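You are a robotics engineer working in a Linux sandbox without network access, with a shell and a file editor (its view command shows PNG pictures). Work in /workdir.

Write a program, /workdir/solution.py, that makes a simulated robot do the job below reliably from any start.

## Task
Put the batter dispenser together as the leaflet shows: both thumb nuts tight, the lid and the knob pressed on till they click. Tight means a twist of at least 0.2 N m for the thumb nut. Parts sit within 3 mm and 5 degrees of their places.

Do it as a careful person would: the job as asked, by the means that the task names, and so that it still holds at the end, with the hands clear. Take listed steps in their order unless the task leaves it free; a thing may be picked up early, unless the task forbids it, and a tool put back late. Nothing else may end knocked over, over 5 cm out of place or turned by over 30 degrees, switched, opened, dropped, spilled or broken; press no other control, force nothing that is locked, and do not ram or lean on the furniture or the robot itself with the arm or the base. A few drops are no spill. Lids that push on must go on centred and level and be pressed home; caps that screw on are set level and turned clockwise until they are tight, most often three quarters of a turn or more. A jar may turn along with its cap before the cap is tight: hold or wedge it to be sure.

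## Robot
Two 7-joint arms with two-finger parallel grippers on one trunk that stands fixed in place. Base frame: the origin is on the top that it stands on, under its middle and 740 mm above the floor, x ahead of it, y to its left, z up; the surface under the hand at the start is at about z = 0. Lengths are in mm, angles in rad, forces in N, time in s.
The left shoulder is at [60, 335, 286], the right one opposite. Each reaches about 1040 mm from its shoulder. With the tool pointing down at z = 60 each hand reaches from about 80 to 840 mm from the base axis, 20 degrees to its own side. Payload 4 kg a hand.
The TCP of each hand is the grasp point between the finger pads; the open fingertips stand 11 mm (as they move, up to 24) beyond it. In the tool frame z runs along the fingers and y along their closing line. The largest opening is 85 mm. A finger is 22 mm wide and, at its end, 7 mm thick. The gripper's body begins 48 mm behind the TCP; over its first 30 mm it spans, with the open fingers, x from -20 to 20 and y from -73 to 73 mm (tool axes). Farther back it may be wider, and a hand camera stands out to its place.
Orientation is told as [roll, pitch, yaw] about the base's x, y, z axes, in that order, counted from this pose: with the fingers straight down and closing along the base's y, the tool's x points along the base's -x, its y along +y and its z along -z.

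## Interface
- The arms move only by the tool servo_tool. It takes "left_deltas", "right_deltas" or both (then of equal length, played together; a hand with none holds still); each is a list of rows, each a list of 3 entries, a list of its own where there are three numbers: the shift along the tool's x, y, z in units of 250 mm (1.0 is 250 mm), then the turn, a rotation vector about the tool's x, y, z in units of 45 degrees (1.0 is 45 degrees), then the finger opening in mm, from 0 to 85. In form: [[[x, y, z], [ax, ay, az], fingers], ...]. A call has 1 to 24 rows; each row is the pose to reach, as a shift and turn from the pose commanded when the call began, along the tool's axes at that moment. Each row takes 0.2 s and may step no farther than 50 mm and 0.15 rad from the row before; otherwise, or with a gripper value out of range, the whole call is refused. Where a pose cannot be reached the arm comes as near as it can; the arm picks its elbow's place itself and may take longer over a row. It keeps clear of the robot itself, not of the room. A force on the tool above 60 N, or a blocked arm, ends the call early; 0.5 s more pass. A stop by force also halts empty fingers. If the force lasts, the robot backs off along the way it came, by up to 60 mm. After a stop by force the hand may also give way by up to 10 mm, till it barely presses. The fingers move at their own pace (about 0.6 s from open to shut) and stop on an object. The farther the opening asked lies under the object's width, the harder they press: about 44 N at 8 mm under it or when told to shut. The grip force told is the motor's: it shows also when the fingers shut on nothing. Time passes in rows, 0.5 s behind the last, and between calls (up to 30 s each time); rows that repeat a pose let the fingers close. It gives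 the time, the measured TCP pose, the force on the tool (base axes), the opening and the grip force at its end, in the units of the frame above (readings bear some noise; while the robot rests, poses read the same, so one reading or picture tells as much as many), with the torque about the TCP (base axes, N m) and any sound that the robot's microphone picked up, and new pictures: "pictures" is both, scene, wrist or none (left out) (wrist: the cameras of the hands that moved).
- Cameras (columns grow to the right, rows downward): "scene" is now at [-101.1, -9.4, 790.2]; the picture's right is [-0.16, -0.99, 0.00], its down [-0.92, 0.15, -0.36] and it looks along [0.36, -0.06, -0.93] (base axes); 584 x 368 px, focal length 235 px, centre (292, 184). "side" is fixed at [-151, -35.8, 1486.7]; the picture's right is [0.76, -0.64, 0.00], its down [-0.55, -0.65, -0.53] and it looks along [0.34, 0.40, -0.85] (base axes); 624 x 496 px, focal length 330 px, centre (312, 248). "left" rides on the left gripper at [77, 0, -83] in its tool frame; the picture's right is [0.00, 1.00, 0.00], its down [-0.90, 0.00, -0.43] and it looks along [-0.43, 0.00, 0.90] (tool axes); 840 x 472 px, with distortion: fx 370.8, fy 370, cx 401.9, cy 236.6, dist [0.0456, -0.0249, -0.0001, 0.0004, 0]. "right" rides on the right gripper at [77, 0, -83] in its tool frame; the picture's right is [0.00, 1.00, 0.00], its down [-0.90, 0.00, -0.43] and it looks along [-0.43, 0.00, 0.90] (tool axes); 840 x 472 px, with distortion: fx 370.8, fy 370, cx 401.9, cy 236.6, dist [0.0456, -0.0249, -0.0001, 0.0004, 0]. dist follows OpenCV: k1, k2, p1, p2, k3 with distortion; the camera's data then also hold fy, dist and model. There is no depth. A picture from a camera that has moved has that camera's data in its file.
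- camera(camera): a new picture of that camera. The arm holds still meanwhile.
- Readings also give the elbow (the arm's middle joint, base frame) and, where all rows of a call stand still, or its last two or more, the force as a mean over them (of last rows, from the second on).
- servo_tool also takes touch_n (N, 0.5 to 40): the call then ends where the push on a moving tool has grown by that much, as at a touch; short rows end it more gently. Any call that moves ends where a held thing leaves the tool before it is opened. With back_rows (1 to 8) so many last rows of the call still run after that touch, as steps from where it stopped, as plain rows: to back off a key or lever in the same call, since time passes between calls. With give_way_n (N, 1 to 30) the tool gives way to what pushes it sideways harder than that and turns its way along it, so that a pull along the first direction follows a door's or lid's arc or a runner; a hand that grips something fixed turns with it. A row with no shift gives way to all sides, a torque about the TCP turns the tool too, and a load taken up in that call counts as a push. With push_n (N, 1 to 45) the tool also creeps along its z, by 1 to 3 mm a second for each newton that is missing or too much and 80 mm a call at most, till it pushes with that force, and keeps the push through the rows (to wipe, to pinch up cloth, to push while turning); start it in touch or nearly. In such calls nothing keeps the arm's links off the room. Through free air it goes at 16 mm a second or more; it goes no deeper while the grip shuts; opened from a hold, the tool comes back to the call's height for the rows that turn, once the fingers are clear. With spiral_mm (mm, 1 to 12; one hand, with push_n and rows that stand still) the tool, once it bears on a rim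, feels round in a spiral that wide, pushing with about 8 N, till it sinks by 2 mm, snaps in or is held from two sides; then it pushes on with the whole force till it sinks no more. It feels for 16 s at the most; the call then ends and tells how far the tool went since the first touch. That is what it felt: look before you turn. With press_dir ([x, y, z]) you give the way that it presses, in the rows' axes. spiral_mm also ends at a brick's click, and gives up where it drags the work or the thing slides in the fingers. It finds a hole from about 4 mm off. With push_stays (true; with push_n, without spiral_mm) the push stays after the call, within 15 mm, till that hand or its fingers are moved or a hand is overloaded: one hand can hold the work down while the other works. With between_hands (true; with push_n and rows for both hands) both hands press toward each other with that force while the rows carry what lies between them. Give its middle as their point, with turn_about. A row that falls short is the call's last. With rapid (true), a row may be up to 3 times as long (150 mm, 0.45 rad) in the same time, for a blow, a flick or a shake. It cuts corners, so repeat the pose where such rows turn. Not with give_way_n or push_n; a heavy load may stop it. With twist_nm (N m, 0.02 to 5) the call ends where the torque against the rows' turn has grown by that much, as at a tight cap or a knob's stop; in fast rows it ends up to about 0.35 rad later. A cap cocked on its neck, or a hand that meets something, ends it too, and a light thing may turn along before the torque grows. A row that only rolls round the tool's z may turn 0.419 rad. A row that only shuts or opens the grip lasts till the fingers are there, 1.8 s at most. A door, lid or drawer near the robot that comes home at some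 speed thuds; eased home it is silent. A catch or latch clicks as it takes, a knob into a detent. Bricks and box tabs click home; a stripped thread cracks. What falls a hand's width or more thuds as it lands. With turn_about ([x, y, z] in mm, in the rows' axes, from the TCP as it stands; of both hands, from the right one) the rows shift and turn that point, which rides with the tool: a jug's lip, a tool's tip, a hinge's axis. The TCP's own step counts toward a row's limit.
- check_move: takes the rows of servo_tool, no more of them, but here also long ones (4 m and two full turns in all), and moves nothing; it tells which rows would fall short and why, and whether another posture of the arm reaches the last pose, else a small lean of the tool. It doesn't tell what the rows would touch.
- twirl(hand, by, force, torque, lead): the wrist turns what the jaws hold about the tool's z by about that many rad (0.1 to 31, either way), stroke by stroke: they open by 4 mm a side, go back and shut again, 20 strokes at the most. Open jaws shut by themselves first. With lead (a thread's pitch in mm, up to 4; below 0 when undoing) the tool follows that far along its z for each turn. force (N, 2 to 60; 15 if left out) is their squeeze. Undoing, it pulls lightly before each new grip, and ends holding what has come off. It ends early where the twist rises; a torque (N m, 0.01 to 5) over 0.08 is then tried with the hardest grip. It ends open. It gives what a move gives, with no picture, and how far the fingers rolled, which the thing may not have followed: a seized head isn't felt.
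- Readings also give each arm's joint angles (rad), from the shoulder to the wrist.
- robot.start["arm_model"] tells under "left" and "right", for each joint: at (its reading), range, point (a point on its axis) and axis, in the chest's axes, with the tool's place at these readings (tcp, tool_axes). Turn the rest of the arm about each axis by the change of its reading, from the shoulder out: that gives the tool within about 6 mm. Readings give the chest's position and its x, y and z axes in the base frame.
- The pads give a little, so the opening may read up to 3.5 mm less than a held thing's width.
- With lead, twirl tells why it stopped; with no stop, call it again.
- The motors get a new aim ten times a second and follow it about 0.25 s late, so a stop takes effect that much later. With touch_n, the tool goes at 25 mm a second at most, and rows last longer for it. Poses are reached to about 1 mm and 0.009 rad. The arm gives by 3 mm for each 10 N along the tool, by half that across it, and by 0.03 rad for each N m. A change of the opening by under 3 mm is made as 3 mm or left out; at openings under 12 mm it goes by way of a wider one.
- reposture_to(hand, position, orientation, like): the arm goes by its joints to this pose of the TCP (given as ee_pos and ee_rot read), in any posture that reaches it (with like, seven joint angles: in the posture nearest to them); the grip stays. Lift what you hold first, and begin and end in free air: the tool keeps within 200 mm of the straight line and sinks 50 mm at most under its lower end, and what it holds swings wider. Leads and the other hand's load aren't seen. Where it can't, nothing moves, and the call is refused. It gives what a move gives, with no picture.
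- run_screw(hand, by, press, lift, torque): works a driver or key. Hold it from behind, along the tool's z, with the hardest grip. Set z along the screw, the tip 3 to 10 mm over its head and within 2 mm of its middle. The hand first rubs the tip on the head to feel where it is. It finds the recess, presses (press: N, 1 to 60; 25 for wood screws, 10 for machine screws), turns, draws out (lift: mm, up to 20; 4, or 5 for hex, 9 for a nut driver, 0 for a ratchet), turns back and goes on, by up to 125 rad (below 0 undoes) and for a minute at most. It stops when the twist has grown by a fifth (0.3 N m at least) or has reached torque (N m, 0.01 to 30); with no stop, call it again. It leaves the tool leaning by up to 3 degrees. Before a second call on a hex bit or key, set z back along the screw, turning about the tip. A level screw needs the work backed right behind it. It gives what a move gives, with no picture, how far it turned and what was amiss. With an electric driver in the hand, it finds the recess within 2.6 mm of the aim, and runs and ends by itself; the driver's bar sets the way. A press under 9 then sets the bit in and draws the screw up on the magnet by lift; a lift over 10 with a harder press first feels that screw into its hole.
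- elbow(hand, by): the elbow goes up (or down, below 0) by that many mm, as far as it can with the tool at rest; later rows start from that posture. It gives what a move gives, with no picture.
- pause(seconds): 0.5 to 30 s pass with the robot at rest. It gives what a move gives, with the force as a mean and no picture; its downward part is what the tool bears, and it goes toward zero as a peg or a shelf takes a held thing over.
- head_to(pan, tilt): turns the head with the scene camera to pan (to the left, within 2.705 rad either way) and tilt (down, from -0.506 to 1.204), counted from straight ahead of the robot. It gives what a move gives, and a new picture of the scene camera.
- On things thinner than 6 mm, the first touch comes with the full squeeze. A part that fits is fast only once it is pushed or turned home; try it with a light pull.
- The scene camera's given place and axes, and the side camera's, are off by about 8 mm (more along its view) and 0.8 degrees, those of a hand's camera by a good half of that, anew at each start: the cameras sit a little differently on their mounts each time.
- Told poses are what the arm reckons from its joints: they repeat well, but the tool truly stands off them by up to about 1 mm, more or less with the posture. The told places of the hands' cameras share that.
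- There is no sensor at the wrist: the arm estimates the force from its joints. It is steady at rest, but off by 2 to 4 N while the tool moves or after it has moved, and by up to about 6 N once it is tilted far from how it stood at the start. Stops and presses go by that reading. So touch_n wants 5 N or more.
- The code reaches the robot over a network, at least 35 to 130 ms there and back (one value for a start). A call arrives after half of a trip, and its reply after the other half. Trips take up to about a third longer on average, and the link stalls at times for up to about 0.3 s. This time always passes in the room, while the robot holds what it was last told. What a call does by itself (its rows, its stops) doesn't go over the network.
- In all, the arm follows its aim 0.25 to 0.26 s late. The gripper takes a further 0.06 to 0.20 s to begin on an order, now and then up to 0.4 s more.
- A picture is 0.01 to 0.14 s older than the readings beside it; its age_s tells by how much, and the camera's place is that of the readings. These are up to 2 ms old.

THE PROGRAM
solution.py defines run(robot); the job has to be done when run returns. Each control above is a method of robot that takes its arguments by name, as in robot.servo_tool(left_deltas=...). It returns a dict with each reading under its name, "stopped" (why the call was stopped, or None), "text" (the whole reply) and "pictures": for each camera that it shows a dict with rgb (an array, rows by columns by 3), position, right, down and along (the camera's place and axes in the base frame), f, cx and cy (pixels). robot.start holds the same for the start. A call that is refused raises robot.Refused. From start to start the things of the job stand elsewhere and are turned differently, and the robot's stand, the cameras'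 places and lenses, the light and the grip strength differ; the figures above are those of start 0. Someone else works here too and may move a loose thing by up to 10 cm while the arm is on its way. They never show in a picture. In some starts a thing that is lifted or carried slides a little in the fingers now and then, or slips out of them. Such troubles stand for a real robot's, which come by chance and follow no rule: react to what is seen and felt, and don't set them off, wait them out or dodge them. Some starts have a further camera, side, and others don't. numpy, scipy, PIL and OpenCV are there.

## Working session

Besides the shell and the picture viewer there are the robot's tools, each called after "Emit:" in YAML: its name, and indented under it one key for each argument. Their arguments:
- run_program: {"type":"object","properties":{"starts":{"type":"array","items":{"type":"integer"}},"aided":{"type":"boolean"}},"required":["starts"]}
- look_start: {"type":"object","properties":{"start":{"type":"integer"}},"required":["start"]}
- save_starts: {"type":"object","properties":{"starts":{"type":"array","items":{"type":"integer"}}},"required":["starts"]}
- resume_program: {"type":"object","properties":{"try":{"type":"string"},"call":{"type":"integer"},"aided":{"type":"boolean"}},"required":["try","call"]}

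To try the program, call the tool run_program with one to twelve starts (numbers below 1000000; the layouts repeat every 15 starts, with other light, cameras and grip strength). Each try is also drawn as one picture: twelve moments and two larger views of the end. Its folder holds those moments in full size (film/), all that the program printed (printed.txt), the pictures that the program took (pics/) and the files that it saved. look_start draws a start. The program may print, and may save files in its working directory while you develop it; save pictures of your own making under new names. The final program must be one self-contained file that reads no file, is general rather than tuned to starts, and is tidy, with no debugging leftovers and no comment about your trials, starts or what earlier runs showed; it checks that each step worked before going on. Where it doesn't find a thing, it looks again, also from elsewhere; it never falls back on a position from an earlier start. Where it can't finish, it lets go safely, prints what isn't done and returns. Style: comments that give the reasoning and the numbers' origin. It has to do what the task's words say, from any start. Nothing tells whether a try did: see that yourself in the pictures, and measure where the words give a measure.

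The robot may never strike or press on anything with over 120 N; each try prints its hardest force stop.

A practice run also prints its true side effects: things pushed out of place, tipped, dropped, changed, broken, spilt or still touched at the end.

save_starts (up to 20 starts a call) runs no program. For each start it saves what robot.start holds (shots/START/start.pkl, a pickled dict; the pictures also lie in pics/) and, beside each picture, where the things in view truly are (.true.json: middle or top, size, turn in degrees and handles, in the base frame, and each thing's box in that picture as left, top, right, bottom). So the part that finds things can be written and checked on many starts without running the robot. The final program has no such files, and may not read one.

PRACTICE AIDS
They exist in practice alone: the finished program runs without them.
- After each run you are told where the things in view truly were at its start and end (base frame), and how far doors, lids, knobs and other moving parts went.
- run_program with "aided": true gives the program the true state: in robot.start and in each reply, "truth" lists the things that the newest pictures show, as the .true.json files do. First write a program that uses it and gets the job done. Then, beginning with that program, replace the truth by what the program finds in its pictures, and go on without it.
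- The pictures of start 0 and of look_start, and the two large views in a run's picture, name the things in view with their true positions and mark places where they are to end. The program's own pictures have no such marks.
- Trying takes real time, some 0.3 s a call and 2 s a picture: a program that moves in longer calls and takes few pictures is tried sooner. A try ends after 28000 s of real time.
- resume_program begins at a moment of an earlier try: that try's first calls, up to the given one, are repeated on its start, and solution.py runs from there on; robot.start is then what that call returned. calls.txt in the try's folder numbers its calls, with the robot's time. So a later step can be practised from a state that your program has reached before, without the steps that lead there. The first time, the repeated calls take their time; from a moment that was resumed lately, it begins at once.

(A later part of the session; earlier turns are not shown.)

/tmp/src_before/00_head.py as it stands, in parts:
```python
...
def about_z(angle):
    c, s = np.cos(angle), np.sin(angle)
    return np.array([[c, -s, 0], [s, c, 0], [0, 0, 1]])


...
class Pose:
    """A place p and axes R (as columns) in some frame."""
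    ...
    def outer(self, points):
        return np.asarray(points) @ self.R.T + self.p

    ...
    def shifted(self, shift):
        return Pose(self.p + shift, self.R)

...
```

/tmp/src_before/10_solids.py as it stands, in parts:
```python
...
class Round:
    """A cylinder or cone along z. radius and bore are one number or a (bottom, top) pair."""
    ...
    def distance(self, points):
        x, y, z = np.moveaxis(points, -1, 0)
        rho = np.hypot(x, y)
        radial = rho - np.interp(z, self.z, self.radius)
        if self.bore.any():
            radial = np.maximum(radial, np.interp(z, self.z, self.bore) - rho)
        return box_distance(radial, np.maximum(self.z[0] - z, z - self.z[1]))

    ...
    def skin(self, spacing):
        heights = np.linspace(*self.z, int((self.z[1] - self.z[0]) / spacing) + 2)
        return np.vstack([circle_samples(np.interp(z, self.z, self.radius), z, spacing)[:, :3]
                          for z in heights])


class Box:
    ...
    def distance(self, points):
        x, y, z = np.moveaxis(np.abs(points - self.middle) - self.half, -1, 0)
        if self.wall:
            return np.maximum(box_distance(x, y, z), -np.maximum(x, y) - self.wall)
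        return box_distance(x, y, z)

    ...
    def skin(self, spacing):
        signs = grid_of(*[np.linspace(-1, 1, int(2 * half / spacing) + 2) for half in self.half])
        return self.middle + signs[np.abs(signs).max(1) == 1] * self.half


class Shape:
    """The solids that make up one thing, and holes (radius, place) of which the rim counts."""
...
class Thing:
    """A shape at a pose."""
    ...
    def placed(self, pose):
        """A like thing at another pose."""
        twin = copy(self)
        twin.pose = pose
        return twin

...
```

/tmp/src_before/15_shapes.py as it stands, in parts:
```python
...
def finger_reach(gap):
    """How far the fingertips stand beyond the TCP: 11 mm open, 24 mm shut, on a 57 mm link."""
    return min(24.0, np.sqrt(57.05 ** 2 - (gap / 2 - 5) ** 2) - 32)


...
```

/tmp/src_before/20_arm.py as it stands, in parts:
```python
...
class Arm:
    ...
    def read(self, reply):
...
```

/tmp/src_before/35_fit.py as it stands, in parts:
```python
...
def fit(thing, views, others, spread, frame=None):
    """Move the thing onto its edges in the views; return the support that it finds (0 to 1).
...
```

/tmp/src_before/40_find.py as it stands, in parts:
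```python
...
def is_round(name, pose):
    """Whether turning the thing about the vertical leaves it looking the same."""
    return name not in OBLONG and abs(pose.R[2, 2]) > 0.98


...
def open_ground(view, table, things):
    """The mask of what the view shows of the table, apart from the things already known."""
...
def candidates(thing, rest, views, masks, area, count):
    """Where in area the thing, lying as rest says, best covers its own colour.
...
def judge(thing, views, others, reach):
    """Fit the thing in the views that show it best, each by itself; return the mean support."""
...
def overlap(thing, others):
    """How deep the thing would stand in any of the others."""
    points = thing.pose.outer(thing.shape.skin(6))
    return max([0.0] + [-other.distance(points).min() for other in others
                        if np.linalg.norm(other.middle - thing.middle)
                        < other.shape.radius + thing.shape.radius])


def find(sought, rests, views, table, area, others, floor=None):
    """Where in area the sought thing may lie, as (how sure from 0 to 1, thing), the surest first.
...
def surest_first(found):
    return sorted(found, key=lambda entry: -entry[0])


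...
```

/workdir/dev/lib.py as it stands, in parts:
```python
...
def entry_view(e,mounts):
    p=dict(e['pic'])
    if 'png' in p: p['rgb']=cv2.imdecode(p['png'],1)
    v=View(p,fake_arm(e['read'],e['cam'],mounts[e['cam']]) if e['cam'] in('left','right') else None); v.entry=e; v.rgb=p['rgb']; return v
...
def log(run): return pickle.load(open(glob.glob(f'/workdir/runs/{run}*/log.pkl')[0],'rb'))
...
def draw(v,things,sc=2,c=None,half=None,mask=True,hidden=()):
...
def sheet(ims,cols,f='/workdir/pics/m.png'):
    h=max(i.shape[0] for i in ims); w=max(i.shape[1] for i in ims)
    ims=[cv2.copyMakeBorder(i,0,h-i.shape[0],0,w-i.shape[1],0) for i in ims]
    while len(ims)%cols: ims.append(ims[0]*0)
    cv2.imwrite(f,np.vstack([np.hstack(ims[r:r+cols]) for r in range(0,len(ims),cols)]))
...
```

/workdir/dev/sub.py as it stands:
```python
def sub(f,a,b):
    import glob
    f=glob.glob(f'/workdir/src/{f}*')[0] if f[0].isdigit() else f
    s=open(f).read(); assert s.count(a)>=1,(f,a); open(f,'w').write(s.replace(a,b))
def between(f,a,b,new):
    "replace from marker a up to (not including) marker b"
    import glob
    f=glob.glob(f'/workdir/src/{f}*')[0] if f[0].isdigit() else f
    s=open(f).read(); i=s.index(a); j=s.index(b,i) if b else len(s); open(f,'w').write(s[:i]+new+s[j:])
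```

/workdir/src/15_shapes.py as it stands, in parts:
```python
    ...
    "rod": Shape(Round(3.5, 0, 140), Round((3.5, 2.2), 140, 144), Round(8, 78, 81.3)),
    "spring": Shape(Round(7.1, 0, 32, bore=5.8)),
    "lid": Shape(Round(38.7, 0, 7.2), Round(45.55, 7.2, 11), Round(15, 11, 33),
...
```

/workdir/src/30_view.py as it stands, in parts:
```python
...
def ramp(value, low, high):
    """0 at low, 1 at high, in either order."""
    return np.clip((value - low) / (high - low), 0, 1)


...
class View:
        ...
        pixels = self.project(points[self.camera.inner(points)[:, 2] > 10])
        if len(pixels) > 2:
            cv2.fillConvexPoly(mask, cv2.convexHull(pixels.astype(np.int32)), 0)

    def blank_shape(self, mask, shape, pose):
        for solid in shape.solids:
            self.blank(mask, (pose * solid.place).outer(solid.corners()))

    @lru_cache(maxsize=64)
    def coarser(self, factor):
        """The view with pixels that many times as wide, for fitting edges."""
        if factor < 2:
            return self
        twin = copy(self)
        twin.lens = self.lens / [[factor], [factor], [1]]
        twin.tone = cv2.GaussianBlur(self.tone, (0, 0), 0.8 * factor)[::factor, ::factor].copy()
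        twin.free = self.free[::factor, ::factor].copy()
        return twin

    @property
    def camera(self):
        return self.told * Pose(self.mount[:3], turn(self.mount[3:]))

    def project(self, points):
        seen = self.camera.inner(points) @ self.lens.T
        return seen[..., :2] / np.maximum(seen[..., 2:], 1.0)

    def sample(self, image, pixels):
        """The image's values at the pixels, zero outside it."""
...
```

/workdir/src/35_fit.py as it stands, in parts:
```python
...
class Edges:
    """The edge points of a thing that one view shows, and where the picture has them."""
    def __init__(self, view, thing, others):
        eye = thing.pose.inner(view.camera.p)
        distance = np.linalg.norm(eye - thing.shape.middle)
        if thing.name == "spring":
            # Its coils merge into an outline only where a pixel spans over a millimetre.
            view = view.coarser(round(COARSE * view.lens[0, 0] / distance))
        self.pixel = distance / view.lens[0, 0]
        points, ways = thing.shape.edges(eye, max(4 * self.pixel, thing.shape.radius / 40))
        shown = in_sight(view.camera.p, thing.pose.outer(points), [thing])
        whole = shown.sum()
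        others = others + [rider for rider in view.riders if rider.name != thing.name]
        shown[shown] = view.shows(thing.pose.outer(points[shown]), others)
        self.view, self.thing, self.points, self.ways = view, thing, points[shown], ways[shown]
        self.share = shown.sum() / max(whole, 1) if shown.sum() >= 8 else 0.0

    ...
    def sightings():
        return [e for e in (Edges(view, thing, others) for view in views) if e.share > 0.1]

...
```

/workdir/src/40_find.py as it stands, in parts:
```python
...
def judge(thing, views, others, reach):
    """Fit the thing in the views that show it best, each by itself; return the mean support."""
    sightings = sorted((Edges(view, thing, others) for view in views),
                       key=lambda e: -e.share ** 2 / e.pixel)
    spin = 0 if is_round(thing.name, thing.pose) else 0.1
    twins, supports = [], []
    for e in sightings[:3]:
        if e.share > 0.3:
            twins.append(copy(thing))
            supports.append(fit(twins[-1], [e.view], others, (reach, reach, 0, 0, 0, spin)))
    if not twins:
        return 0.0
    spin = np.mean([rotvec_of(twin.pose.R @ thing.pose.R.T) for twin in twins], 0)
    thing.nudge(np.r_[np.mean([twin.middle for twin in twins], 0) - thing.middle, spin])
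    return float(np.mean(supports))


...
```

```bash
cd /workdir && for f in dev/lib.py dev/rec.py dev/main.py dev/resume.py dev/exp.py dev/exprun.py dev/d.sh dev/build.sh dev/show.py dev/zoom.py dev/sub.py dev/dry.sh dev/x1.py; do echo "### $f"; cat $f; done; echo; cat /tmp/t.py; ls runs
```

```text
### dev/lib.py
import pickle,glob,sys,time,types
def load(*names):
    return ''.join(open(f).read() for f in sorted(glob.glob('/workdir/src/*.py')) if not names or f.split('/')[-1][:2] in names)
exec(load())
np.set_printoptions(suppress=True,precision=2,linewidth=200)
NAMES={'dispenser stand':'stand','drip tray':'tray','drip grid':'grid','bridge plate':'bridge','nozzle':'nozzle','seal ring':'ring','hopper':'hopper','strainer':'strainer','valve rod':'rod','spring':'spring','thumb nut':'nut','hopper lid':'lid','lift knob':'knob','leaflet':'leaflet','drying block':'block','wooden rest':'rest'}
class FakeRobot:
    Refused=Exception
    def __init__(s,start): s.start=start
def fake_arm(read,side,mount):
    read=dict(read); read.setdefault('text',''); read.setdefault('stopped',None)
    a=Arm(FakeRobot(read),side); a.mount=mount; return a
def entry_view(e,mounts):
    p=dict(e['pic'])
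    if 'png' in p: p['rgb']=cv2.imdecode(p['png'],1)
    v=View(p,fake_arm(e['read'],e['cam'],mounts[e['cam']]) if e['cam'] in('left','right') else None); v.entry=e; v.rgb=p['rgb']; return v
def newmounts(): return {'left':np.zeros(6),'right':np.zeros(6)}
def log(run): return pickle.load(open(glob.glob(f'/workdir/runs/{run}*/log.pkl')[0],'rb'))
def true_things(truth):
    out=[]
    for t in truth or []:
        if t['name'] in NAMES and t['tilt']<3:
            out.append(Thing(NAMES[t['name']],at(t['centre'][0],t['centre'][1],t['foot_top_z'][0],np.radians(t['yaw']))))
    return out
def shot_views(n):
    import json
    s=pickle.load(open(f'/workdir/shots/{n}/start.pkl','rb')); out=[]
    for cam in('left','right','scene'):
        d=json.load(open(f'/workdir/shots/{n}/pics/000_{cam}.true.json')); d=d if isinstance(d,list) else d['things']
        out.append(entry_view(dict(pic=s['pictures'][cam],cam=cam,read=s,truth=d),newmounts()))
    return out
def draw(v,things,sc=2,c=None,half=None,mask=True,hidden=()):
    im=np.clip((v.tone**2-8)[...,::-1]*1.25,0,255).astype(np.uint8)
    if mask:
        cs,_=cv2.findContours((v.free>0.5).astype(np.uint8),cv2.RETR_LIST,cv2.CHAIN_APPROX_NONE); cv2.drawContours(im,cs,-1,(255,0,255),1)
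    im=cv2.resize(im,None,fx=sc,fy=sc,interpolation=cv2.INTER_CUBIC)
    for t in things:
        P,T=t.shape.edges(t.pose.inner(v.camera.p),max(1.5,np.linalg.norm(t.middle-v.camera.p)/80)); P=t.pose.outer(P); P=P[v.shows(P,list(things)+list(hidden))]
        for u in v.project(P): cv2.circle(im,tuple(np.round((u+.5)*sc-.5).astype(int)),1,(0,255,255),-1)
    if c is not None:
        u=v.project(np.array(c,float))*sc; im=cv2.getRectSubPix(im,(2*half,2*half),(float(u[0]),float(u[1])))
    return im
def sheet(ims,cols,f='/workdir/pics/m.png'):
    h=max(i.shape[0] for i in ims); w=max(i.shape[1] for i in ims)
    ims=[cv2.copyMakeBorder(i,0,h-i.shape[0],0,w-i.shape[1],0) for i in ims]
    while len(ims)%cols: ims.append(ims[0]*0)
    cv2.imwrite(f,np.vstack([np.hstack(ims[r:r+cols]) for r in range(0,len(ims),cols)]))
def refine(views,poses,make,x0,others=lambda v:[],reaches=(3,3,2,2,2,2),prior=0.3):
    x=np.array(x0,float)
    for w in reaches:
        A=np.eye(len(x))*prior; b=prior*(np.array(x0)-x)
        for v,po in zip(views,poses):
            t=Thing('x',po,make(x)); e=Edges(v,t,others(v))
            if e.share<0.2: continue
            eye=po.inner(v.camera.p); sp=max(4*e.pixel,t.shape.radius/40); P=t.shape.edges(eye,sp)[0]
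            idx=np.array([np.abs(P-q).sum(1).argmin() for q in e.points]); miss,wt=e.peaks(w); J=[]
            for k in range(len(x)):
                for eps in(1e-4,-1e-4):
                    y=x.copy(); y[k]+=eps; Q=make(y).edges(eye,sp)[0]
                    if len(Q)==len(P): break
                J.append((((Q-P)[idx]@po.R.T)*e.by_thing[:,:3]).sum(1)/eps if len(Q)==len(P) else 0*miss)
            J=np.array(J).T; A+=J.T*wt@J; b+=J.T@(wt*miss)
        x+=np.linalg.solve(A,b)
    return x
### dev/rec.py


# ---- development recorder
import pickle, time, traceback, sys, base64
DIAG=open('diag.txt','w')
def diag(*a): print(*a,file=DIAG,flush=True)
TRUE_NAMES={'dispenser stand':'stand','drip tray':'tray','drip grid':'grid','bridge plate':'bridge','nozzle':'nozzle','seal ring':'ring','hopper':'hopper','strainer':'strainer','valve rod':'rod','spring':'spring','thumb nut':'nut','hopper lid':'lid','lift knob':'knob','leaflet':'leaflet','drying block':'block','wooden rest':'rest'}
class Recorder:
    def __init__(s, robot):
        s._r=robot; s.start=robot.start; s.Refused=robot.Refused; s.log=[]; s.n=0; s.last=dict(robot.start); s.truth=[]; s.tag=''
    def __getattr__(s,name):
        f=getattr(s._r,name)
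        def call(**kw):
            s.n+=1
            d=f(**kw)
            if d.get('pictures'): s.truth=d.get('truth') or []
            s.last.update({k:v for k,v in d.items() if k not in('pictures','truth')})
            side='left' if 'left_deltas' in kw or kw.get('hand')=='left' else 'right'
            for l in d['text'].split('\n'):
                if not l.startswith(('t:','left_','right_','chest','head pan','left joints','right joints','truth')) and l.strip():
                    diag('   [%d] NOTE'%s.n,l.split('; the commanded')[0][:200],'| z',d[side+'_ee_pos'][2],'F',d[side+'_contact_force'],'M',d[side+'_moment'],'gap',d[side+'_finger_gap'])
            for cam,p in (d.get('pictures') or {}).items():
                q=dict(p); q['png']=cv2.imencode('.png',q.pop('rgb'))[1]
                job=s.__dict__.get('job')
                s.log.append(dict(n=s.n,cam=cam,pic=q,truth=d.get('truth'),tag=s.tag,state=job and state_of(job),read={k:v for k,v in s.last.items() if k not in('pictures','text','arm_model','truth')}))
            return d
        return call
    def save(s): pickle.dump(s.log,open('log.pkl','wb'))
def state_of(job):
    T=[t for t in job.things if t is not UNKNOWN]
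    return dict(things=[(t.name,t.pose.p.tolist(),t.pose.R.tolist(),t.loose) for t in T],built=[T.index(t) for t in job.built if t in T],table=None if job.table is None else job.table.tolist(),
        mounts={a.side:a.mount.tolist() for a in job.arms},tuned=[a.side for a in job.tuned],busy=job.busy and job.busy.side,load={a.side:T.index(a.load) for a in job.arms if a.load in T})
def restore(job,st):
    job.things=[]
    for n,p,R,l in st['things']:
        job.things.append(Thing(n,Pose(p,R))); job.things[-1].loose=l
    job.built=[job.things[i] for i in st['built']]; job.table=np.array(st['table'])
    for a in job.arms:
        a.mount[:]=st['mounts'][a.side]
        if a.side in st['tuned']: job.tuned.append(a)
        if a.side==st['busy']: job.busy=a
### dev/main.py
RESUME=None; SKIP=()
def versus(thing):
    T=[t for t in REC.truth if TRUE_NAMES.get(t['name'])==thing.name]
    if not T: return ''
    t=min(T,key=lambda t:np.linalg.norm(thing.middle-t['centre']))
    return 'err %s%s'%(np.round(thing.middle-t['centre'],1),' truetilt %s'%t['tilt'] if t['tilt'] else '')
_fit=fit
def fit(thing,views,others,spread,frame=None):
    before=thing.pose; m=thing.middle; s=_fit(thing,views,others,spread,frame); f=sys._getframe(1); caller=f.f_code.co_name
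    if caller=='fit_either': fit.last=fit.last[-1:]+[s]
    elif caller!='judge': report(caller,thing,views,'%.2f'%s,before,m,frame)
    return s
fit.last=[]
def report(caller,thing,views,s,before,m,frame):
    axes=frame.R if frame else np.eye(3)
    diag('   [%d] %s %s x%d sup %s moved %s %s at %s %s %s'%(REC.n,caller,thing.name,len(views),s,np.round((thing.middle-m)@axes,1),np.round(np.degrees(rotvec_of(thing.pose.R@before.R.T))@axes,1),np.round(thing.pose.p,1),'tilt %.1f'%np.degrees(thing.pose.tilt) if thing.pose.tilt>.01 else '',versus(thing)))
_either=fit_either
def fit_either(thing,views,others,a,b,frame=None):
    before=thing.pose; m=thing.middle; s=_either(thing,views,others,a,b,frame)
    report(sys._getframe(1).f_code.co_name,thing,views,'%.2f/%.2f'%tuple(fit.last),before,m,frame); return s
_find=find
def find(t,*a,**k):
    o=_find(t,*a,**k); diag('   [%d] find'%REC.n,t.name,*['%.2f %s t%d |'%(s,np.round(x.middle),np.degrees(x.pose.tilt)) for s,x in o[:2]],a[5].name if len(a)>5 else ''); return o
def traced(cls,name,after=None):
    f=getattr(cls,name)
    def g(self,*a,**k):
        REC.tag=name
        try: o=f(self,*a,**k)
        except Trouble as e: diag('   [%d] %s raised %s: %s'%(REC.n,name,type(e).__name__,e)); raise
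        if after: after(self,o,*a)
        return o
    setattr(cls,name,g)
traced(Job,'take',lambda s,o,part,plan:diag('   [%d] took'%REC.n,part.name,plan.arm.side,'lean',round(np.degrees(np.pi-plan.hold.tilt)),'gap',plan.arm.gap))
traced(Job,'tune_camera',lambda s,o,arm:diag('   mount',arm.side,np.round(arm.mount[:3],2),np.round(arm.mount[3:]*1000,1)))
traced(Job,'take_stock',lambda s,o:[diag('   mount',a.side,np.round(a.mount[:3],2),np.round(a.mount[3:]*1000,1)) for a in s.arms])
traced(Job,'set_in',lambda s,o,step,arm:diag('   [%d] set in, over seat by'%REC.n,np.round(s.seat_of(step).inner(arm.load.pose.p),1)))
for n in('tighten','press','check_seated','hunt','recover'): traced(Job,n)
_do=Job.do
def do(self,step):
    diag('== step',STEPS.index(step),step.part,'call',REC.n,'t',round(REC.last['t']),'real',round(time.time()-T0))
    if not any(a.load for a in self.arms): pickle.dump((STEPS.index(step),state_of(self)),open('ck_%d.pkl'%REC.n,'wb'))
    return _do(self,step)
Job.do=do
def run(robot):
    global REC,T0
    REC=Recorder(robot); T0=time.time(); np.set_printoptions(suppress=True,precision=2,linewidth=200)
    job=REC.job=Job(REC); first=0
    try:
        if RESUME:
            first,st,REC.n=RESUME; restore(job,st)
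        else:
            job.open_up(); job.take_stock()
        for step in STEPS[first:]:
            if step.part not in SKIP: job.persevere(step)
        job.travel(job.busy,job.parking(job.busy))
        print('ALL DONE')
    except Exception as e:
        diag(traceback.format_exc()); print('FAILED after',len(job.built),repr(e))
    print('real',round(time.time()-T0),'cpu',round(time.process_time())); REC.save()
### dev/resume.py
import sys,pickle,glob,subprocess
run,n=sys.argv[1],int(sys.argv[2])
first,st=pickle.load(open(glob.glob(f'/workdir/runs/{run}*/ck_{n}.pkl')[0],'rb'))
subprocess.run('sh /workdir/dev/build.sh dev/rec.py dev/main.py',shell=True)
open('/workdir/solution.py','a').write(f'\nRESUME={(first,st,n)!r}\n')
### dev/exp.py
# exp.py RUN N file : solution that restores the logged state nearest before call N and runs experiment(job) from file
import sys,pickle,glob,subprocess
run,n=sys.argv[1],int(sys.argv[2])
L=pickle.load(open(glob.glob(f'/workdir/runs/{run}*/log.pkl')[0],'rb')); e=[e for e in L if e['n']<=n][-1]
ck=glob.glob(f'/workdir/runs/{run}*/ck_{n}.pkl'); st=pickle.load(open(ck[0],'rb'))[1] if ck else e['state']
rd={k:v for k,v in e['read'].items() if k.endswith(('ee_pos','ee_rot'))}
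subprocess.run(f'sh /workdir/dev/build.sh dev/rec.py dev/main.py dev/exprun.py {sys.argv[3]}',shell=True)
open('/workdir/solution.py','a').write(f'\nRESUME={(st,rd,n)!r}\n'+'\n'.join(sys.argv[4:])+'\n')
### dev/exprun.py
def true_of(name,near=None):
    T=[t for t in REC.truth if TRUE_NAMES.get(t['name'])==name]
    if near is not None: T.sort(key=lambda t:np.linalg.norm(np.array(t['centre'])-near))
    return (T[0]['centre'],'tilt',T[0]['tilt']) if T else None
def run(robot):
    global REC,T0
    REC=Recorder(robot); T0=time.time(); np.set_printoptions(suppress=True,precision=2,linewidth=200)
    job=REC.job=Job(REC); st,rd,REC.n=RESUME; restore(job,st)
    for a in job.arms:
        if a.side in st['load']:
            then=Pose(rd[a.side+'_ee_pos'],Rotation.from_euler('xyz',rd[a.side+'_ee_rot']).as_matrix()@FINGERS_DOWN)
            t=job.things[st['load'][a.side]]; t.pose=a.tool*then.inverse()*t.pose; a.hold(t); a.asked=GRIPS[t.name].ask
    try: experiment(job)
    except Exception as e:
        diag(traceback.format_exc()); print('FAILED',repr(e))
    print('real',round(time.time()-T0)); REC.save()
### dev/d.sh
# d.sh run from-pattern [lines]
cat /workdir/runs/$1*/diag.txt | sed -n "/$2/,\$p" | grep -v '^ *File\|^ *[~^]\+$\|^    [a-z]\|strokes:' | sed 's/  */ /g; s/the force on the tool changed by as much as was asked/touch/; s/stopped in row \([0-9]*\) ([a-z]* hand)/r\1/; s/\[ /[/g; s/-0\. /0 /g; s/\. / /g; s/\.\]/]/g; s/ M \[[^]]*\]//' | cut -c1-170 | head -${3:-60}
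### dev/build.sh
cd /workdir; cat src/*.py "$@" > solution.py; python -c "import ast;ast.parse(open('solution.py').read())"
### dev/show.py
# show.py run n1 n2 ... : the logged pictures of those calls, with the program's model of that moment drawn in
exec(open('/workdir/dev/lib.py').read())
L=log(sys.argv[1]); ims=[]; sc=float(__import__('os').environ.get('SC',.75))
for k,e in enumerate(L):
    if str(e['n']) in sys.argv[2:]:
        st=e['state']; v=entry_view(e,{k:np.array(m) for k,m in st['mounts'].items()})
        T=[Thing(n,Pose(p,R)) for n,p,R,l in st['things']]
        im=draw(v,T if not __import__('os').environ.get('RAW') else [],1 if sc<=1 else 2,mask=False); f=sc if sc<=1 else sc/2; im=cv2.resize(im,None,fx=f,fy=f,interpolation=cv2.INTER_AREA); cv2.putText(im,str(e['n']),(5,20),0,.6,(0,0,255),2); ims.append(im)
sheet(ims,min(len(ims),int(1900/840/sc)))
### dev/zoom.py
# zoom.py run x0 y0 x1 y1 scale n... : raw crops
import sys,pickle,glob,cv2,numpy as np
L=pickle.load(open(glob.glob(f'/workdir/runs/{sys.argv[1]}*/log.pkl')[0],'rb')); x0,y0,x1,y1=map(int,sys.argv[2:6]); sc=float(sys.argv[6]); ims=[]
for e in L:
    if str(e['n']) in sys.argv[7:]:
        im=cv2.resize(cv2.imdecode(e['pic']['png'],1)[y0:y1,x0:x1,::-1],None,fx=sc,fy=sc,interpolation=cv2.INTER_CUBIC); im=(255*(im/255.)**.7).astype(np.uint8); cv2.putText(im,str(e['n']),(5,20),0,.6,(0,0,255),2); ims.append(im)
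c=min(len(ims),max(1,1900//ims[0].shape[1]))
while len(ims)%c: ims.append(ims[0]*0)
cv2.imwrite('/workdir/pics/m.png',np.vstack([np.hstack(ims[r:r+c]) for r in range(0,len(ims),c)]))
### dev/sub.py
def sub(f,a,b):
    import glob
    f=glob.glob(f'/workdir/src/{f}*')[0] if f[0].isdigit() else f
    s=open(f).read(); assert s.count(a)>=1,(f,a); open(f,'w').write(s.replace(a,b))
def between(f,a,b,new):
    "replace from marker a up to (not including) marker b"
    import glob
    f=glob.glob(f'/workdir/src/{f}*')[0] if f[0].isdigit() else f
    s=open(f).read(); i=s.index(a); j=s.index(b,i) if b else len(s); open(f,'w').write(s[:i]+new+s[j:])
### dev/dry.sh
cd /workdir; (OMP_NUM_THREADS=1 python dev/dry.py 0 1 2 3 4 5 6 7 > /tmp/a.txt 2>&1 & OMP_NUM_THREADS=1 python dev/dry.py 8 9 10 11 12 13 14 > /tmp/b.txt 2>&1; wait); cat /tmp/a.txt /tmp/b.txt | cut -c1-330
### dev/x1.py
GRIPS['ring']=Grip(1.5,42,56,ask=39,lean=0.1)
def experiment(job):
    step=STEPS[6]._replace(drop=22.5); rng=np.random.default_rng(2); home=job.named('ring')[0].pose
    job.fetch(step); arm=job.busy; ring=arm.load
    def peek():
        arm.view_from(arm.tool); return true_of('ring')
    job.rise_clear(arm); job.carry_over(arm); job.set_in(step,arm); seat=job.seat_of(step); yaw0=arm.tool.yaw; hold=arm.carry.inverse()
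    for k in range(14):
        a=peek(); g=(arm.gap,arm.squeeze); arm.load=None; arm.jaws(51); b=peek(); job.rise_clear(arm)
        n=REC.n; job.push_ring_home(step,arm); c=peek()
        print(k,g,'held',np.array(a[0])-seat.p,a[2],'open',b[0][2],b[2],'pushed',c[0][2],c[2],'calls',REC.n-n)
        if c[0][2]>101: break
        # take it off again, and regrip it on the bridge's level at another turn
        yaw=yaw0+rng.uniform(-.5,.5); arm.jaws(56); tool=at(*seat.p,yaw)*hold
        arm.settle_at(tool.raised(35),within=2); arm.settle_at(tool.raised(1),step=5,within=.5); arm.jaws(40.6); arm.line_to(tool.raised(40),step=3); d=peek()
        if d[0][2]<130 or true_of('nozzle')[0][2]>92: print('retrieve failed',d,true_of('nozzle')); break
        spot=at(*(home.p[:2]),0,yaw); ring.pose=at(*d[0][:2],d[0][2]-4,yaw); arm.hold(ring)
        job.put_down(arm); ring.pose=at(*ring.pose.p)
        job.fetch(step); job.rise_clear(arm); job.set_in(step,arm)
        arm.line_to(arm.tool.shifted((*rng.uniform(-.8,.8,2),0)))

exec(open('/workdir/dev/lib.py').read())
def case(run,ns):
    L=log(run); E=[e for e in L if e['n'] in ns]; st=E[-1]['state']; M={k:np.array(m) for k,m in st['mounts'].items()}
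    V=[entry_view(e,M) for e in E]; T=[Thing(n,Pose(p,R)) for n,p,R,l in st['things']]
    t=[t for e in E for t in e['truth'] if t['name']=='spring']
    return V,[x for x in T if x.name!='spring'],[x for x in T if x.name=='spring'],t[-1] if t else None,st
cases=[case('032_start103',n) for n in([508,509],[510],[524,525],[536,537],[601,602],[603],[668,669],[724,725])]
for mode in('plain',2,2.6):
    View.unstriped=(lambda s,r:s.tone) if mode=='plain' else (lambda s,r,m=mode:orig(s,int((r+.5)*m/2)))
    print(mode)
    for V,O,S,t,st in cases:
        c=np.array(t['centre']); out=[]
        F=find(Thing('spring'),rests_of('spring'),V,np.array(st['table']),disc(c,25),O)
        for s,x in F[:1]+[f for f in F if abs(f[1].pose.tilt-F[0][1].pose.tilt)>1 and abs(f[1].pose.tilt+F[0][1].pose.tilt-np.pi)>1][:1]: out.append('%.2f %s t%d'%(s,np.round(x.middle-c,1),np.degrees(x.pose.tilt)))
        x=F[0][1]; a=copy(x); s1=fit(a,V,O,(8,8,.7,0,0,.08)); b=copy(x); s2=fit(b,V,O,(8,8,8,.24,.24,.16))
        print(V[-1].entry['n'],t['tilt'],out,'| %.2f %s | %.2f %s'%(s1,np.round(a.middle-c,1),s2,np.round(b.middle-c,1)))
002_start0
003_start0
004_start0
005_start0
006_start0
007_start0
008_start0
009_start0
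010_start0
010_start10
011_start1
011_start2
012_start0
013_start0
013_start1
014_start1
015_start10
016_start10
017_start10
018_start10
019_start10
020_start10
021_start10
022_start10
023_start10
024_start10
025_start10
026_start10
027_start10
028_start10
029_start10
030_start3
030_start5
031_start12
031_start4
032_start101
032_start102
032_start103
032_start104
033_start102
034_start102
035_start102
036_start3
037_start102
```

```bash
cd /workdir && cat > /tmp/e.py <<'EOF'
exec(open('/workdir/dev/sub.py').read())
between('30','    @lru_cache(maxsize=64)\n    def coarser','    @property\n    def camera','''    @lru_cache(maxsize=64)
    def coarser(self, factor):
        """The view with pixels that many times as wide, in two tones: blueness and brightness."""
        twin = copy(self)
        twin.lens = self.lens / [[factor], [factor], [1]]
        tone = np.dstack([20 * np.log(self.tone[..., 2] / self.tone[..., 0]), self.tone.mean(2)])
        twin.tone = cv2.GaussianBlur(tone, (0, 0), 0.6 * factor)[::factor, ::factor].copy()
        twin.free = self.free[::factor, ::factor].copy()
        twin.grain = np.median(np.linalg.norm(np.diff(twin.tone, axis=1), axis=2))
        return twin

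''')
sub('35','''            # Its coils merge into an outline only where a pixel spans over a millimetre.
            view = view.coarser(round(COARSE * view.lens[0, 0] / distance))''','''            # Its coils merge into an outline where a pixel spans 1.3 mm, half their pitch.
            view = view.coarser(max(1, round(1.3 * view.lens[0, 0] / distance)))''')
sub('15','"spring": Shape(Round(7.1, 0, 32, bore=5.8)),','"spring": Shape(Round(6.5, 0.3, 31.7)),')
between('40','    sightings = sorted((Edges(view, thing, others) for view in views),','    if not twins:','''    sightings = sorted(((Edges(view, thing, others), view) for view in views),
                       key=lambda pair: -pair[0].share ** 2 / pair[0].pixel)
    spin = 0 if is_round(thing.name, thing.pose) else 0.1
    twins, supports = [], []
    for edges, view in sightings[:3]:
        if edges.share > 0.3:
            twins.append(copy(thing))
            supports.append(fit(twins[-1], [view], others, (reach, reach, 0, 0, 0, spin)))
''')
EOF
python /tmp/e.py; grep -n "spring" runs/032_start104/diag.txt | cut -c1-200; grep -n "spring" runs/030_start3/diag.txt | cut -c1-200;  grep -n "spring" runs/031*/diag.txt runs/030_start5/diag.txt| cut -c1-200
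```

```text
15:   [41] find spring 0.49 [81. 35. 16.] t0 | 0.42 [83. 28. 16.] t0 | 
166:== step 10 spring call 419 t 1113 real 680
167:   [425] confirm spring x2 sup 0.47/0.50 moved [ 0.5 -0.2  0. ] [0. 0. 0.] at [85.9 32.7  0. ]  err [-0.1 -0.3  0. ]
168:   [426] take spring x1 sup 0.52 moved [-1.3 -0.7 -1.3] [0. 0. 0.] at [84.6 32.  -1.3]  err [-1.4 -1.  -1.3]
169:   [426] confirm spring x3 sup 0.45/0.49 moved [-0.2 -0.2 -0.1] [0. 0. 0.] at [85.7 32.5 -0.1]  err [-0.3 -0.5 -0.1]
170:   [432] took spring left lean 20 gap 14.8
171:   [438] check_load spring x1 sup 0.37/0.40 moved [-0.   0.2 -1.4] [0.  0.1 0. ] at [381.1 126.  273.5]  err [-0.9  0.  -1.5]
172:   [439] check_load spring x1 sup 0.38/0.58 moved [ 3.7  0.3 -1. ] [ 0.3 -0.  -0. ] at [423.4 205.1 272.7]  err [-4.5  1.2 -2.3]
174:   [442] check_load spring x1 sup 0.56/0.42 moved [ 0.1  0.  -0.1] [ 0. -0.  0.] at [386.4 174.9 254.6]  err [-4.5  1.  -2.4]
177:   [450] check_load spring x1 sup 0.39/0.37 moved [ 0.   0.2 -0.7] [ 0. -0.  0.] at [385.8 175.1 249.2]  err [-3.2  1.1 -4.8] truetilt 14
179:   [460] confirm spring x2 sup 0.64/0.69 moved [ 2.7 -0.9 -0.3] [0. 0. 0.] at [389.6 174.1 187. ]  err [-0.4 -0.9 -0. ] truetilt 2
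15:   [40] find spring 0.4 [127. 470.   0.] 0 
17:   [66] find spring 0.47 [148. -77.   0.] 0 
96:== step 10 spring call 264 t 464 real 260
97:   [267] confirm spring x2 sup 0.57/0.57 moved [-1.1  0.1 -0.5] [0. 0. 0.] at [146.9 -76.2  -0.5]  err [-0.1 -0.2 -0.5]
98:   [268] take spring x1 sup 0.66 moved [ 0.   0.8 -1.6] [0. 0. 0.] at [146.9 -75.4  -2.2]  err [-0.1  0.6 -2.2]
99:   [268] confirm spring x3 sup 0.56/0.59 moved [ 0.1  0.  -0.2] [0. 0. 0.] at [147.  -76.1  -0.7]  err [-0.  -0.1 -0.7]
100:   [273] took spring left lean 0 gap 14.4
101:   [277] check_load spring x1 sup 0.50/0.77 moved [ 0.1  0.2 -1.1] [  0.1 -10.9  -0. ] at [333.   92.9 274.1] tilt 11.1 err [ 0.5 -0.8 -2.2]
102:   [278] check_load spring x1 sup 0.74/0.70 moved [ 0.   0.1 -0.1] [ 0.  -0.1  0. ] at [382.  168.4 273.6] tilt 10.9 err [ 0.5 -0.2 -1.7]
104:   [281] check_load spring x1 sup 0.56/0.62 moved [-0.  -0.1  0.2] [-0.  0.  0.] at [403.  102.2 255.3]  err [ 0.2 -0.8 -1.7] truetilt 10
107:   [291] confirm spring x2 sup 0.63/0.65 moved [ 1.2 -1.  -0.5] [0. 0. 0.] at [403.3 101.3 186.8]  err [ 0.3  0.3 -0.2]
runs/030_start5/diag.txt:15:   [36] find spring 0.43 [119. 490.   0.] 0 
runs/030_start5/diag.txt:94:== step 10 spring call 268 t 490 real 257
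runs/030_start5/diag.txt:95:   [275] confirm spring x2 sup 0.01/0.01 moved [-7.5  8.9 -0. ] [0. 0. 0.] at [107.9 493.2  -0. ]  
runs/030_start5/diag.txt:96:   [275] take raised Trouble: the spring isn't where it was
runs/030_start5/diag.txt:97:== step 10 spring call 277 t 507 real 264
runs/030_start5/diag.txt:98:   [287] find spring 0.43 [ 74. 499.   7.] 90 
runs/030_start5/diag.txt:99:   [295] confirm spring x2 sup 0.30/0.30 moved [-3.2  3.  -0.4] [-0.  -0.   1.6] at [ 71.4 501.9   6.7] tilt 90.0 err [ -2.3 547.2  -9.3]
runs/030_start5/diag.txt:100:   [295] take raised Trouble: the spring isn't where it was
runs/030_start5/diag.txt:101:== step 10 spring call 297 t 546 real 282
runs/030_start5/diag.txt:102:   [311] find spring 0.39 [ 12. 436.   7.] 90 
runs/030_start5/diag.txt:103:   [321] find spring 0.51 [287. 320.   7.] 90 
runs/030_start5/diag.txt:104:   [321] find spring 0.71 [296. 319.  10.] 90 leaflet
runs/030_start5/diag.txt:105:== step 10 spring call 323 t 601 real 309
runs/030_start5/diag.txt:106:== step 10 spring call 325 t 609 real 315
runs/030_start5/diag.txt:107:== step 10 spring call 327 t 616 real 322
runs/030_start5/diag.txt:108:== step 10 spring call 329 t 623 real 328
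runs/030_start5/diag.txt:109:== step 10 spring call 331 t 630 real 335
runs/030_start5/diag.txt:129:<run_path>.Trouble: no grip reaches the spring
```

```bash
cd /workdir && cat > /tmp/t3.py <<'EOF'
exec(open('/workdir/dev/lib.py').read())
for run in sys.argv[1:]:
    L=log(run); k=[i for i,e in enumerate(L) if e['state'] and len(e['state']['things'])>10][0]
    st=L[k]['state']; M={k:np.array(m) for k,m in st['mounts'].items()}
    E=[e for e in L[:k] if e['cam']!='scene']; V=[entry_view(e,M) for e in E]
    O=[Thing(n,Pose(p,R)) for n,p,R,l in st['things'] if n!='spring']
    t=[t for e in E for t in e['truth'] if t['name']=='spring'][-1]; c=np.array(t['centre']); tb=np.array(st['table'])
    t0=time.time(); F=find(Thing('spring'),[Pose()],V,tb,tb,O)
    print(run,len(V),c,' | '.join('%.2f d%.1f'%(s,np.linalg.norm(x.middle-c)) for s,x in F[:4]),round(time.time()-t0,1))
EOF
OMP_NUM_THREADS=1 python /tmp/t3.py 030_start3 030_start5 031_start12 031_start4 & OMP_NUM_THREADS=1 python /tmp/t3.py 032_start101 032_start102 032_start103 032_start104; wait; nproc
```

```text
030_start3 14 [147. -76.  16.] 0.57 d1.5 | 0.43 d547.1 | 0.35 d668.3 | 0.35 d567.8 1.0
030_start5 14 [ 85. -34.  16.] 0.60 d2.2 | 0.48 d860.5 | 0.48 d867.7 | 0.42 d755.6 1.0
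031_start12 14 [ 374. -128.   16.] 0.69 d1.0 | 0.45 d528.0 | 0.43 d955.4 | 0.40 d940.6 1.0
031_start4 14 [ 157. -216.   16.] 0.67 d2.0 | 0.53 d788.1 | 0.35 d900.6 | 0.32 d904.2 1.0
032_start101 15 [ 110. -215.   16.] 0.60 d2.4 | 0.42 d729.3 | 0.39 d707.0 | 0.35 d596.4 1.1
032_start102 16 [ 374. -128.   16.] 0.62 d0.1 | 0.42 d926.9 | 0.35 d982.2 | 0.34 d862.7 1.1
032_start103 15 [295.  81.  16.] 0.62 d3.1 | 0.56 d337.5 | 0.54 d447.5 | 0.43 d433.1 1.2
032_start104 15 [86. 33. 16.] 0.66 d0.5 | 0.34 d494.6 | 0.28 d537.8 | 0.23 d478.5 0.9
2
```

```bash
cd /workdir && cat > /tmp/t4.py <<'EOF'
exec(open('/workdir/dev/lib.py').read())
ims=[]
for run in sys.argv[1:]:
    L=log(run); k=[i for i,e in enumerate(L) if e['state'] and len(e['state']['things'])>10][0]
    st=L[k]['state']; M={k:np.array(m) for k,m in st['mounts'].items()}
    E=[e for e in L[:k] if e['cam']!='scene']; V=[entry_view(e,M) for e in E]
    O=[Thing(n,Pose(p,R)) for n,p,R,l in st['things'] if n!='spring']
    t=[t for e in E for t in e['truth'] if t['name']=='spring'][-1]; c=np.array(t['centre']); tb=np.array(st['table'])
    F=find(Thing('spring'),[Pose()],V,tb,tb,O)
    for s,x in F[:3]:
        S=sorted(((Edges(v,x,O),v) for v in V),key=lambda p:-p[0].share**2/p[0].pixel)[:3]
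        for e,v in S:
            im=draw(v,[x] if e.share>.3 else [],4,x.middle,100,mask=False); cv2.putText(im,'%.2f sh%.2f'%(s,e.share),(3,15),0,.5,(0,0,255),1); ims.append(im)
sheet(ims,9)
EOF
python /tmp/t4.py 030_start5 031_start4 032_start103 031_start12
```

```text
(no output)
```

View /workdir/pics/m.png

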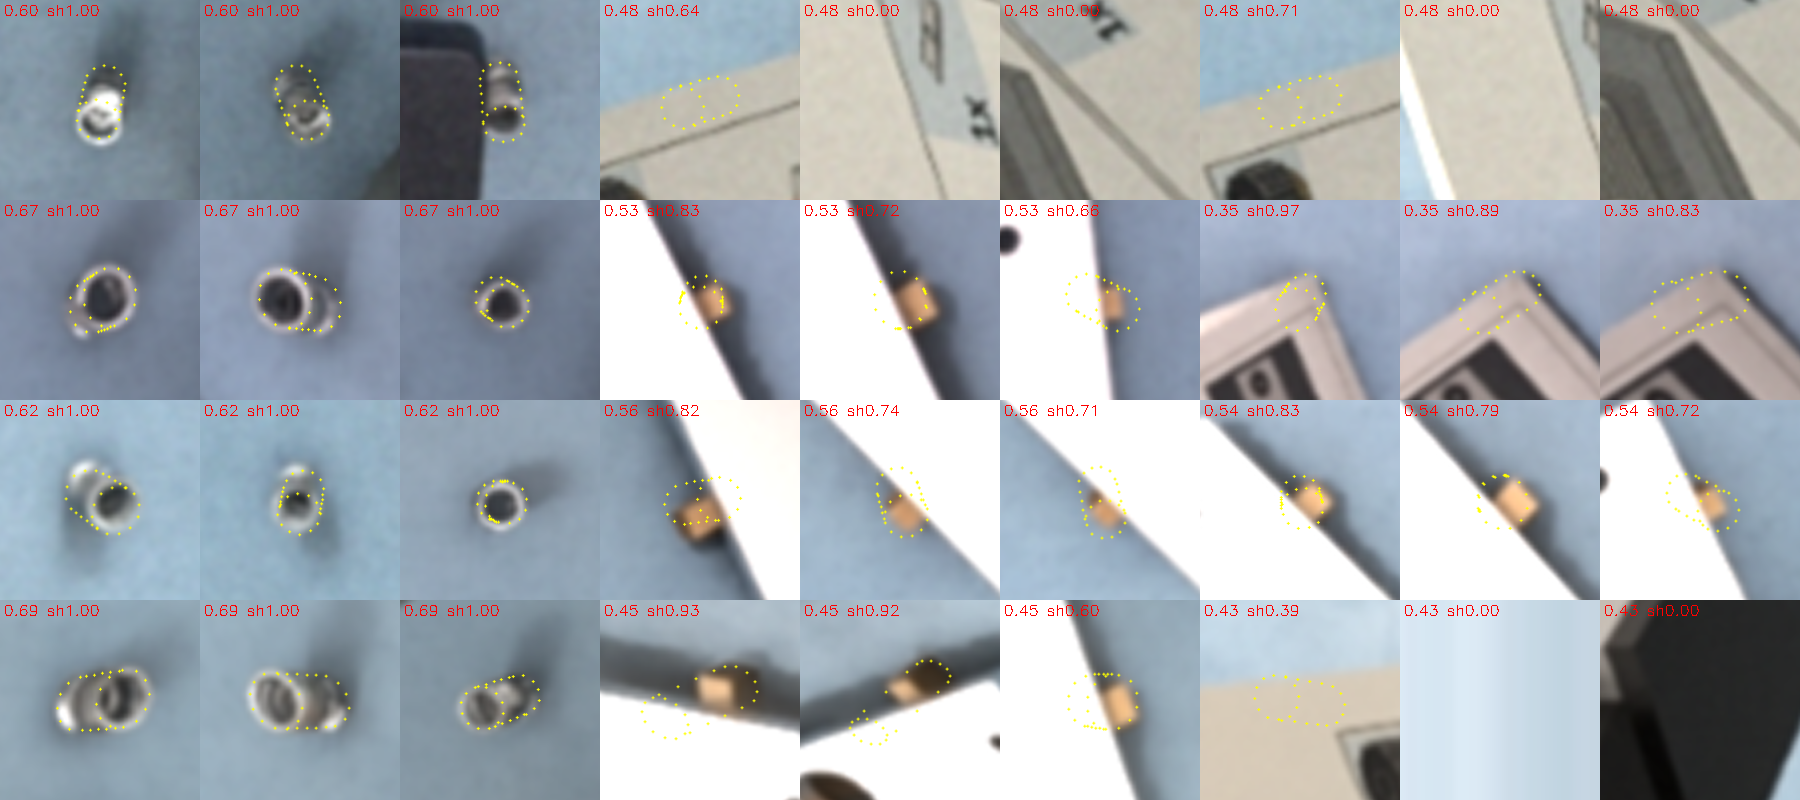

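```bash
cd /workdir && cat > /tmp/e.py <<'EOF'
exec(open('/workdir/dev/sub.py').read())
between('40','def overlap(thing, others):','def find(','''def clearance(thing, others):
    """How far the thing stands off the others, up to 10 mm; below zero if it would stand in one."""
    points = thing.pose.outer(thing.shape.skin(6))
    return min([10.0] + [other.distance(points).min() for other in others
                         if np.linalg.norm(other.middle - thing.middle)
                         < other.shape.radius + thing.shape.radius + 10])


''')
between('40','    masks = [open_ground(view, table, [t for t in others if t is not floor])','def surest_first','''    beside = [thing for thing in others if thing is not floor]
    masks, found = [open_ground(view, table, beside) for view in views], []
    for rest in rests:
        for merit, pose in candidates(sought, rest, views, masks, area, 8):
            thing = sought.placed(pose)
            support = judge(thing, views, others, max(8, thing.shape.radius / 9))
            # Right beside another thing, that one's edges and shadow lend false support.
            alone = np.interp(clearance(thing, beside), (-6, -2, 8), (0, 0.8, 1))
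            found.append((support * ramp(merit, 0, 0.3) * alone, thing))
    return surest_first(found)


''')
EOF
python /tmp/e.py; grep -n "overlap" src/*.py dev/*.py; OMP_NUM_THREADS=1 python /tmp/t3.py 030_start3 030_start5 031_start12 031_start4 & OMP_NUM_THREADS=1 python /tmp/t3.py 032_start101 032_start102 032_start103 032_start104; wait
```

```text
030_start3 14 [147. -76.  16.] 0.57 d1.5 | 0.28 d567.8 | 0.23 d668.3 | 0.11 d777.9 1.0
030_start5 14 [ 85. -34.  16.] 0.60 d2.2 | 0.48 d867.7 | 0.40 d860.5 | 0.33 d878.7 1.0
031_start12 14 [ 374. -128.   16.] 0.69 d1.0 | 0.43 d955.4 | 0.40 d940.6 | 0.31 d528.0 1.0
031_start4 14 [ 157. -216.   16.] 0.67 d2.0 | 0.28 d900.6 | 0.28 d294.9 | 0.28 d788.1 1.1
032_start101 15 [ 110. -215.   16.] 0.60 d2.4 | 0.34 d729.3 | 0.31 d707.0 | 0.29 d596.4 1.1
032_start102 16 [ 374. -128.   16.] 0.62 d0.1 | 0.42 d926.9 | 0.35 d982.2 | 0.34 d862.7 1.2
032_start103 15 [295.  81.  16.] 0.62 d3.1 | 0.43 d447.5 | 0.28 d506.2 | 0.22 d524.7 1.1
032_start104 15 [86. 33. 16.] 0.66 d0.5 | 0.29 d494.6 | 0.19 d478.5 | 0.15 d759.6 0.9
```

```bash
cd /workdir && cat > /tmp/e.py <<'EOF'
exec(open('/workdir/dev/sub.py').read())
sub('40','''    return float(np.mean(supports))''','''    return float(np.mean(supports)) * (1 if len(twins) > 1 else 0.8)''')
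sub('40','''    """Fit the thing in the views that show it best, each by itself; return the mean support."""''','''    """Fit the thing in the views that show it best, each by itself; return the mean support,
    or less if no second view bears it out."""''')
EOF
python /tmp/e.py
cat > /tmp/t5.py <<'EOF'
exec(open('/workdir/dev/lib.py').read())
ims=[]
for run in ('032_start104','030_start3','031_start12','031_start4','032_start103'):
    L=log(run)
    for e in L:
        st=e['state']
        if not st or e['cam']=='scene' or not st['load']: continue
        T=[Thing(n,Pose(p,R)) for n,p,R,l in st['things']]; x=T[list(st['load'].values())[0]]
        if x.name!='spring': continue
        t=[t for t in e['truth'] if t['name']=='spring']
        if not t: continue
        t=t[0]; c=np.array(t['centre']); v=entry_view(e,{k:np.array(m) for k,m in st['mounts'].items()}); a=v.arm
        pads=Pose(a.tool.outer((0,0,finger_reach(a.gap)-8)),about_z(a.tool.yaw)); out=[]
        x.pose=x.pose.shifted(c-x.middle+pads.R@(.5,0,1.0))
        for sp in((0.3,.2,1,.003,.005,.004),(1.5,.4,18,.01,0,.01),(1.5,.4,18,.01,0.2,.01)):
            y=copy(x); s=fit(y,[v],[],sp,pads); out.append('%.2f %s t%.0f'%(s,np.round((y.middle-c)@pads.R,1),np.degrees(y.pose.tilt)))
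            if sp[2]==1: ims.append(draw(v,[y],2,y.middle,150,mask=False))
        print(run,e['n'],'lean',round(np.degrees(np.pi-a.tool.tilt)),'truetilt',t['tilt'],'was %.0f'%np.degrees(x.pose.tilt),' | '.join(out))
sheet(ims,6)
EOF
python /tmp/t5.py
```

```text
032_start104 438 lean 20 truetilt 0 was 0 0.86 [0.5 0.2 0.3] t0 | 0.87 [ 1.   0.4 -0.2] t0 | 0.85 [0.9 0.5 0. ] t1
032_start104 439 lean 20 truetilt 0 was 0 0.76 [0.5 0.2 0.6] t0 | 0.73 [1.1 0.4 0.2] t0 | 0.76 [1.  0.5 0.2] t0
032_start104 442 lean 20 truetilt 0 was 0 0.65 [0.5 0.2 0.4] t0 | 0.76 [1.  0.7 0. ] t1 | 0.77 [1.  0.7 0.1] t1
032_start104 450 lean 20 truetilt 14 was 0 0.60 [0.6 0.1 2.4] t0 | 0.53 [ 0.5  0.3 -2.8] t0 | 0.83 [ 3.   0.3 -2.2] t11
030_start3 277 lean 0 truetilt 0 was 0 0.88 [ 0.4  0.  -0.5] t0 | 0.93 [ 1.   0.1 -1.6] t0 | 0.95 [ 1.4  0.1 -2.5] t2
030_start3 278 lean 0 truetilt 0 was 11 0.42 [ 0.5 -0.   1.5] t11 | 0.67 [ 0.3 -0.1 -4.7] t11 | 0.93 [ 0.7 -0.1 -0.6] t1
030_start3 281 lean 11 truetilt 10 was 1 0.40 [0.6 0.  1.9] t1 | 0.38 [1.4 0.  1.5] t1 | 0.71 [-0.   0.2 -0.8] t15
```

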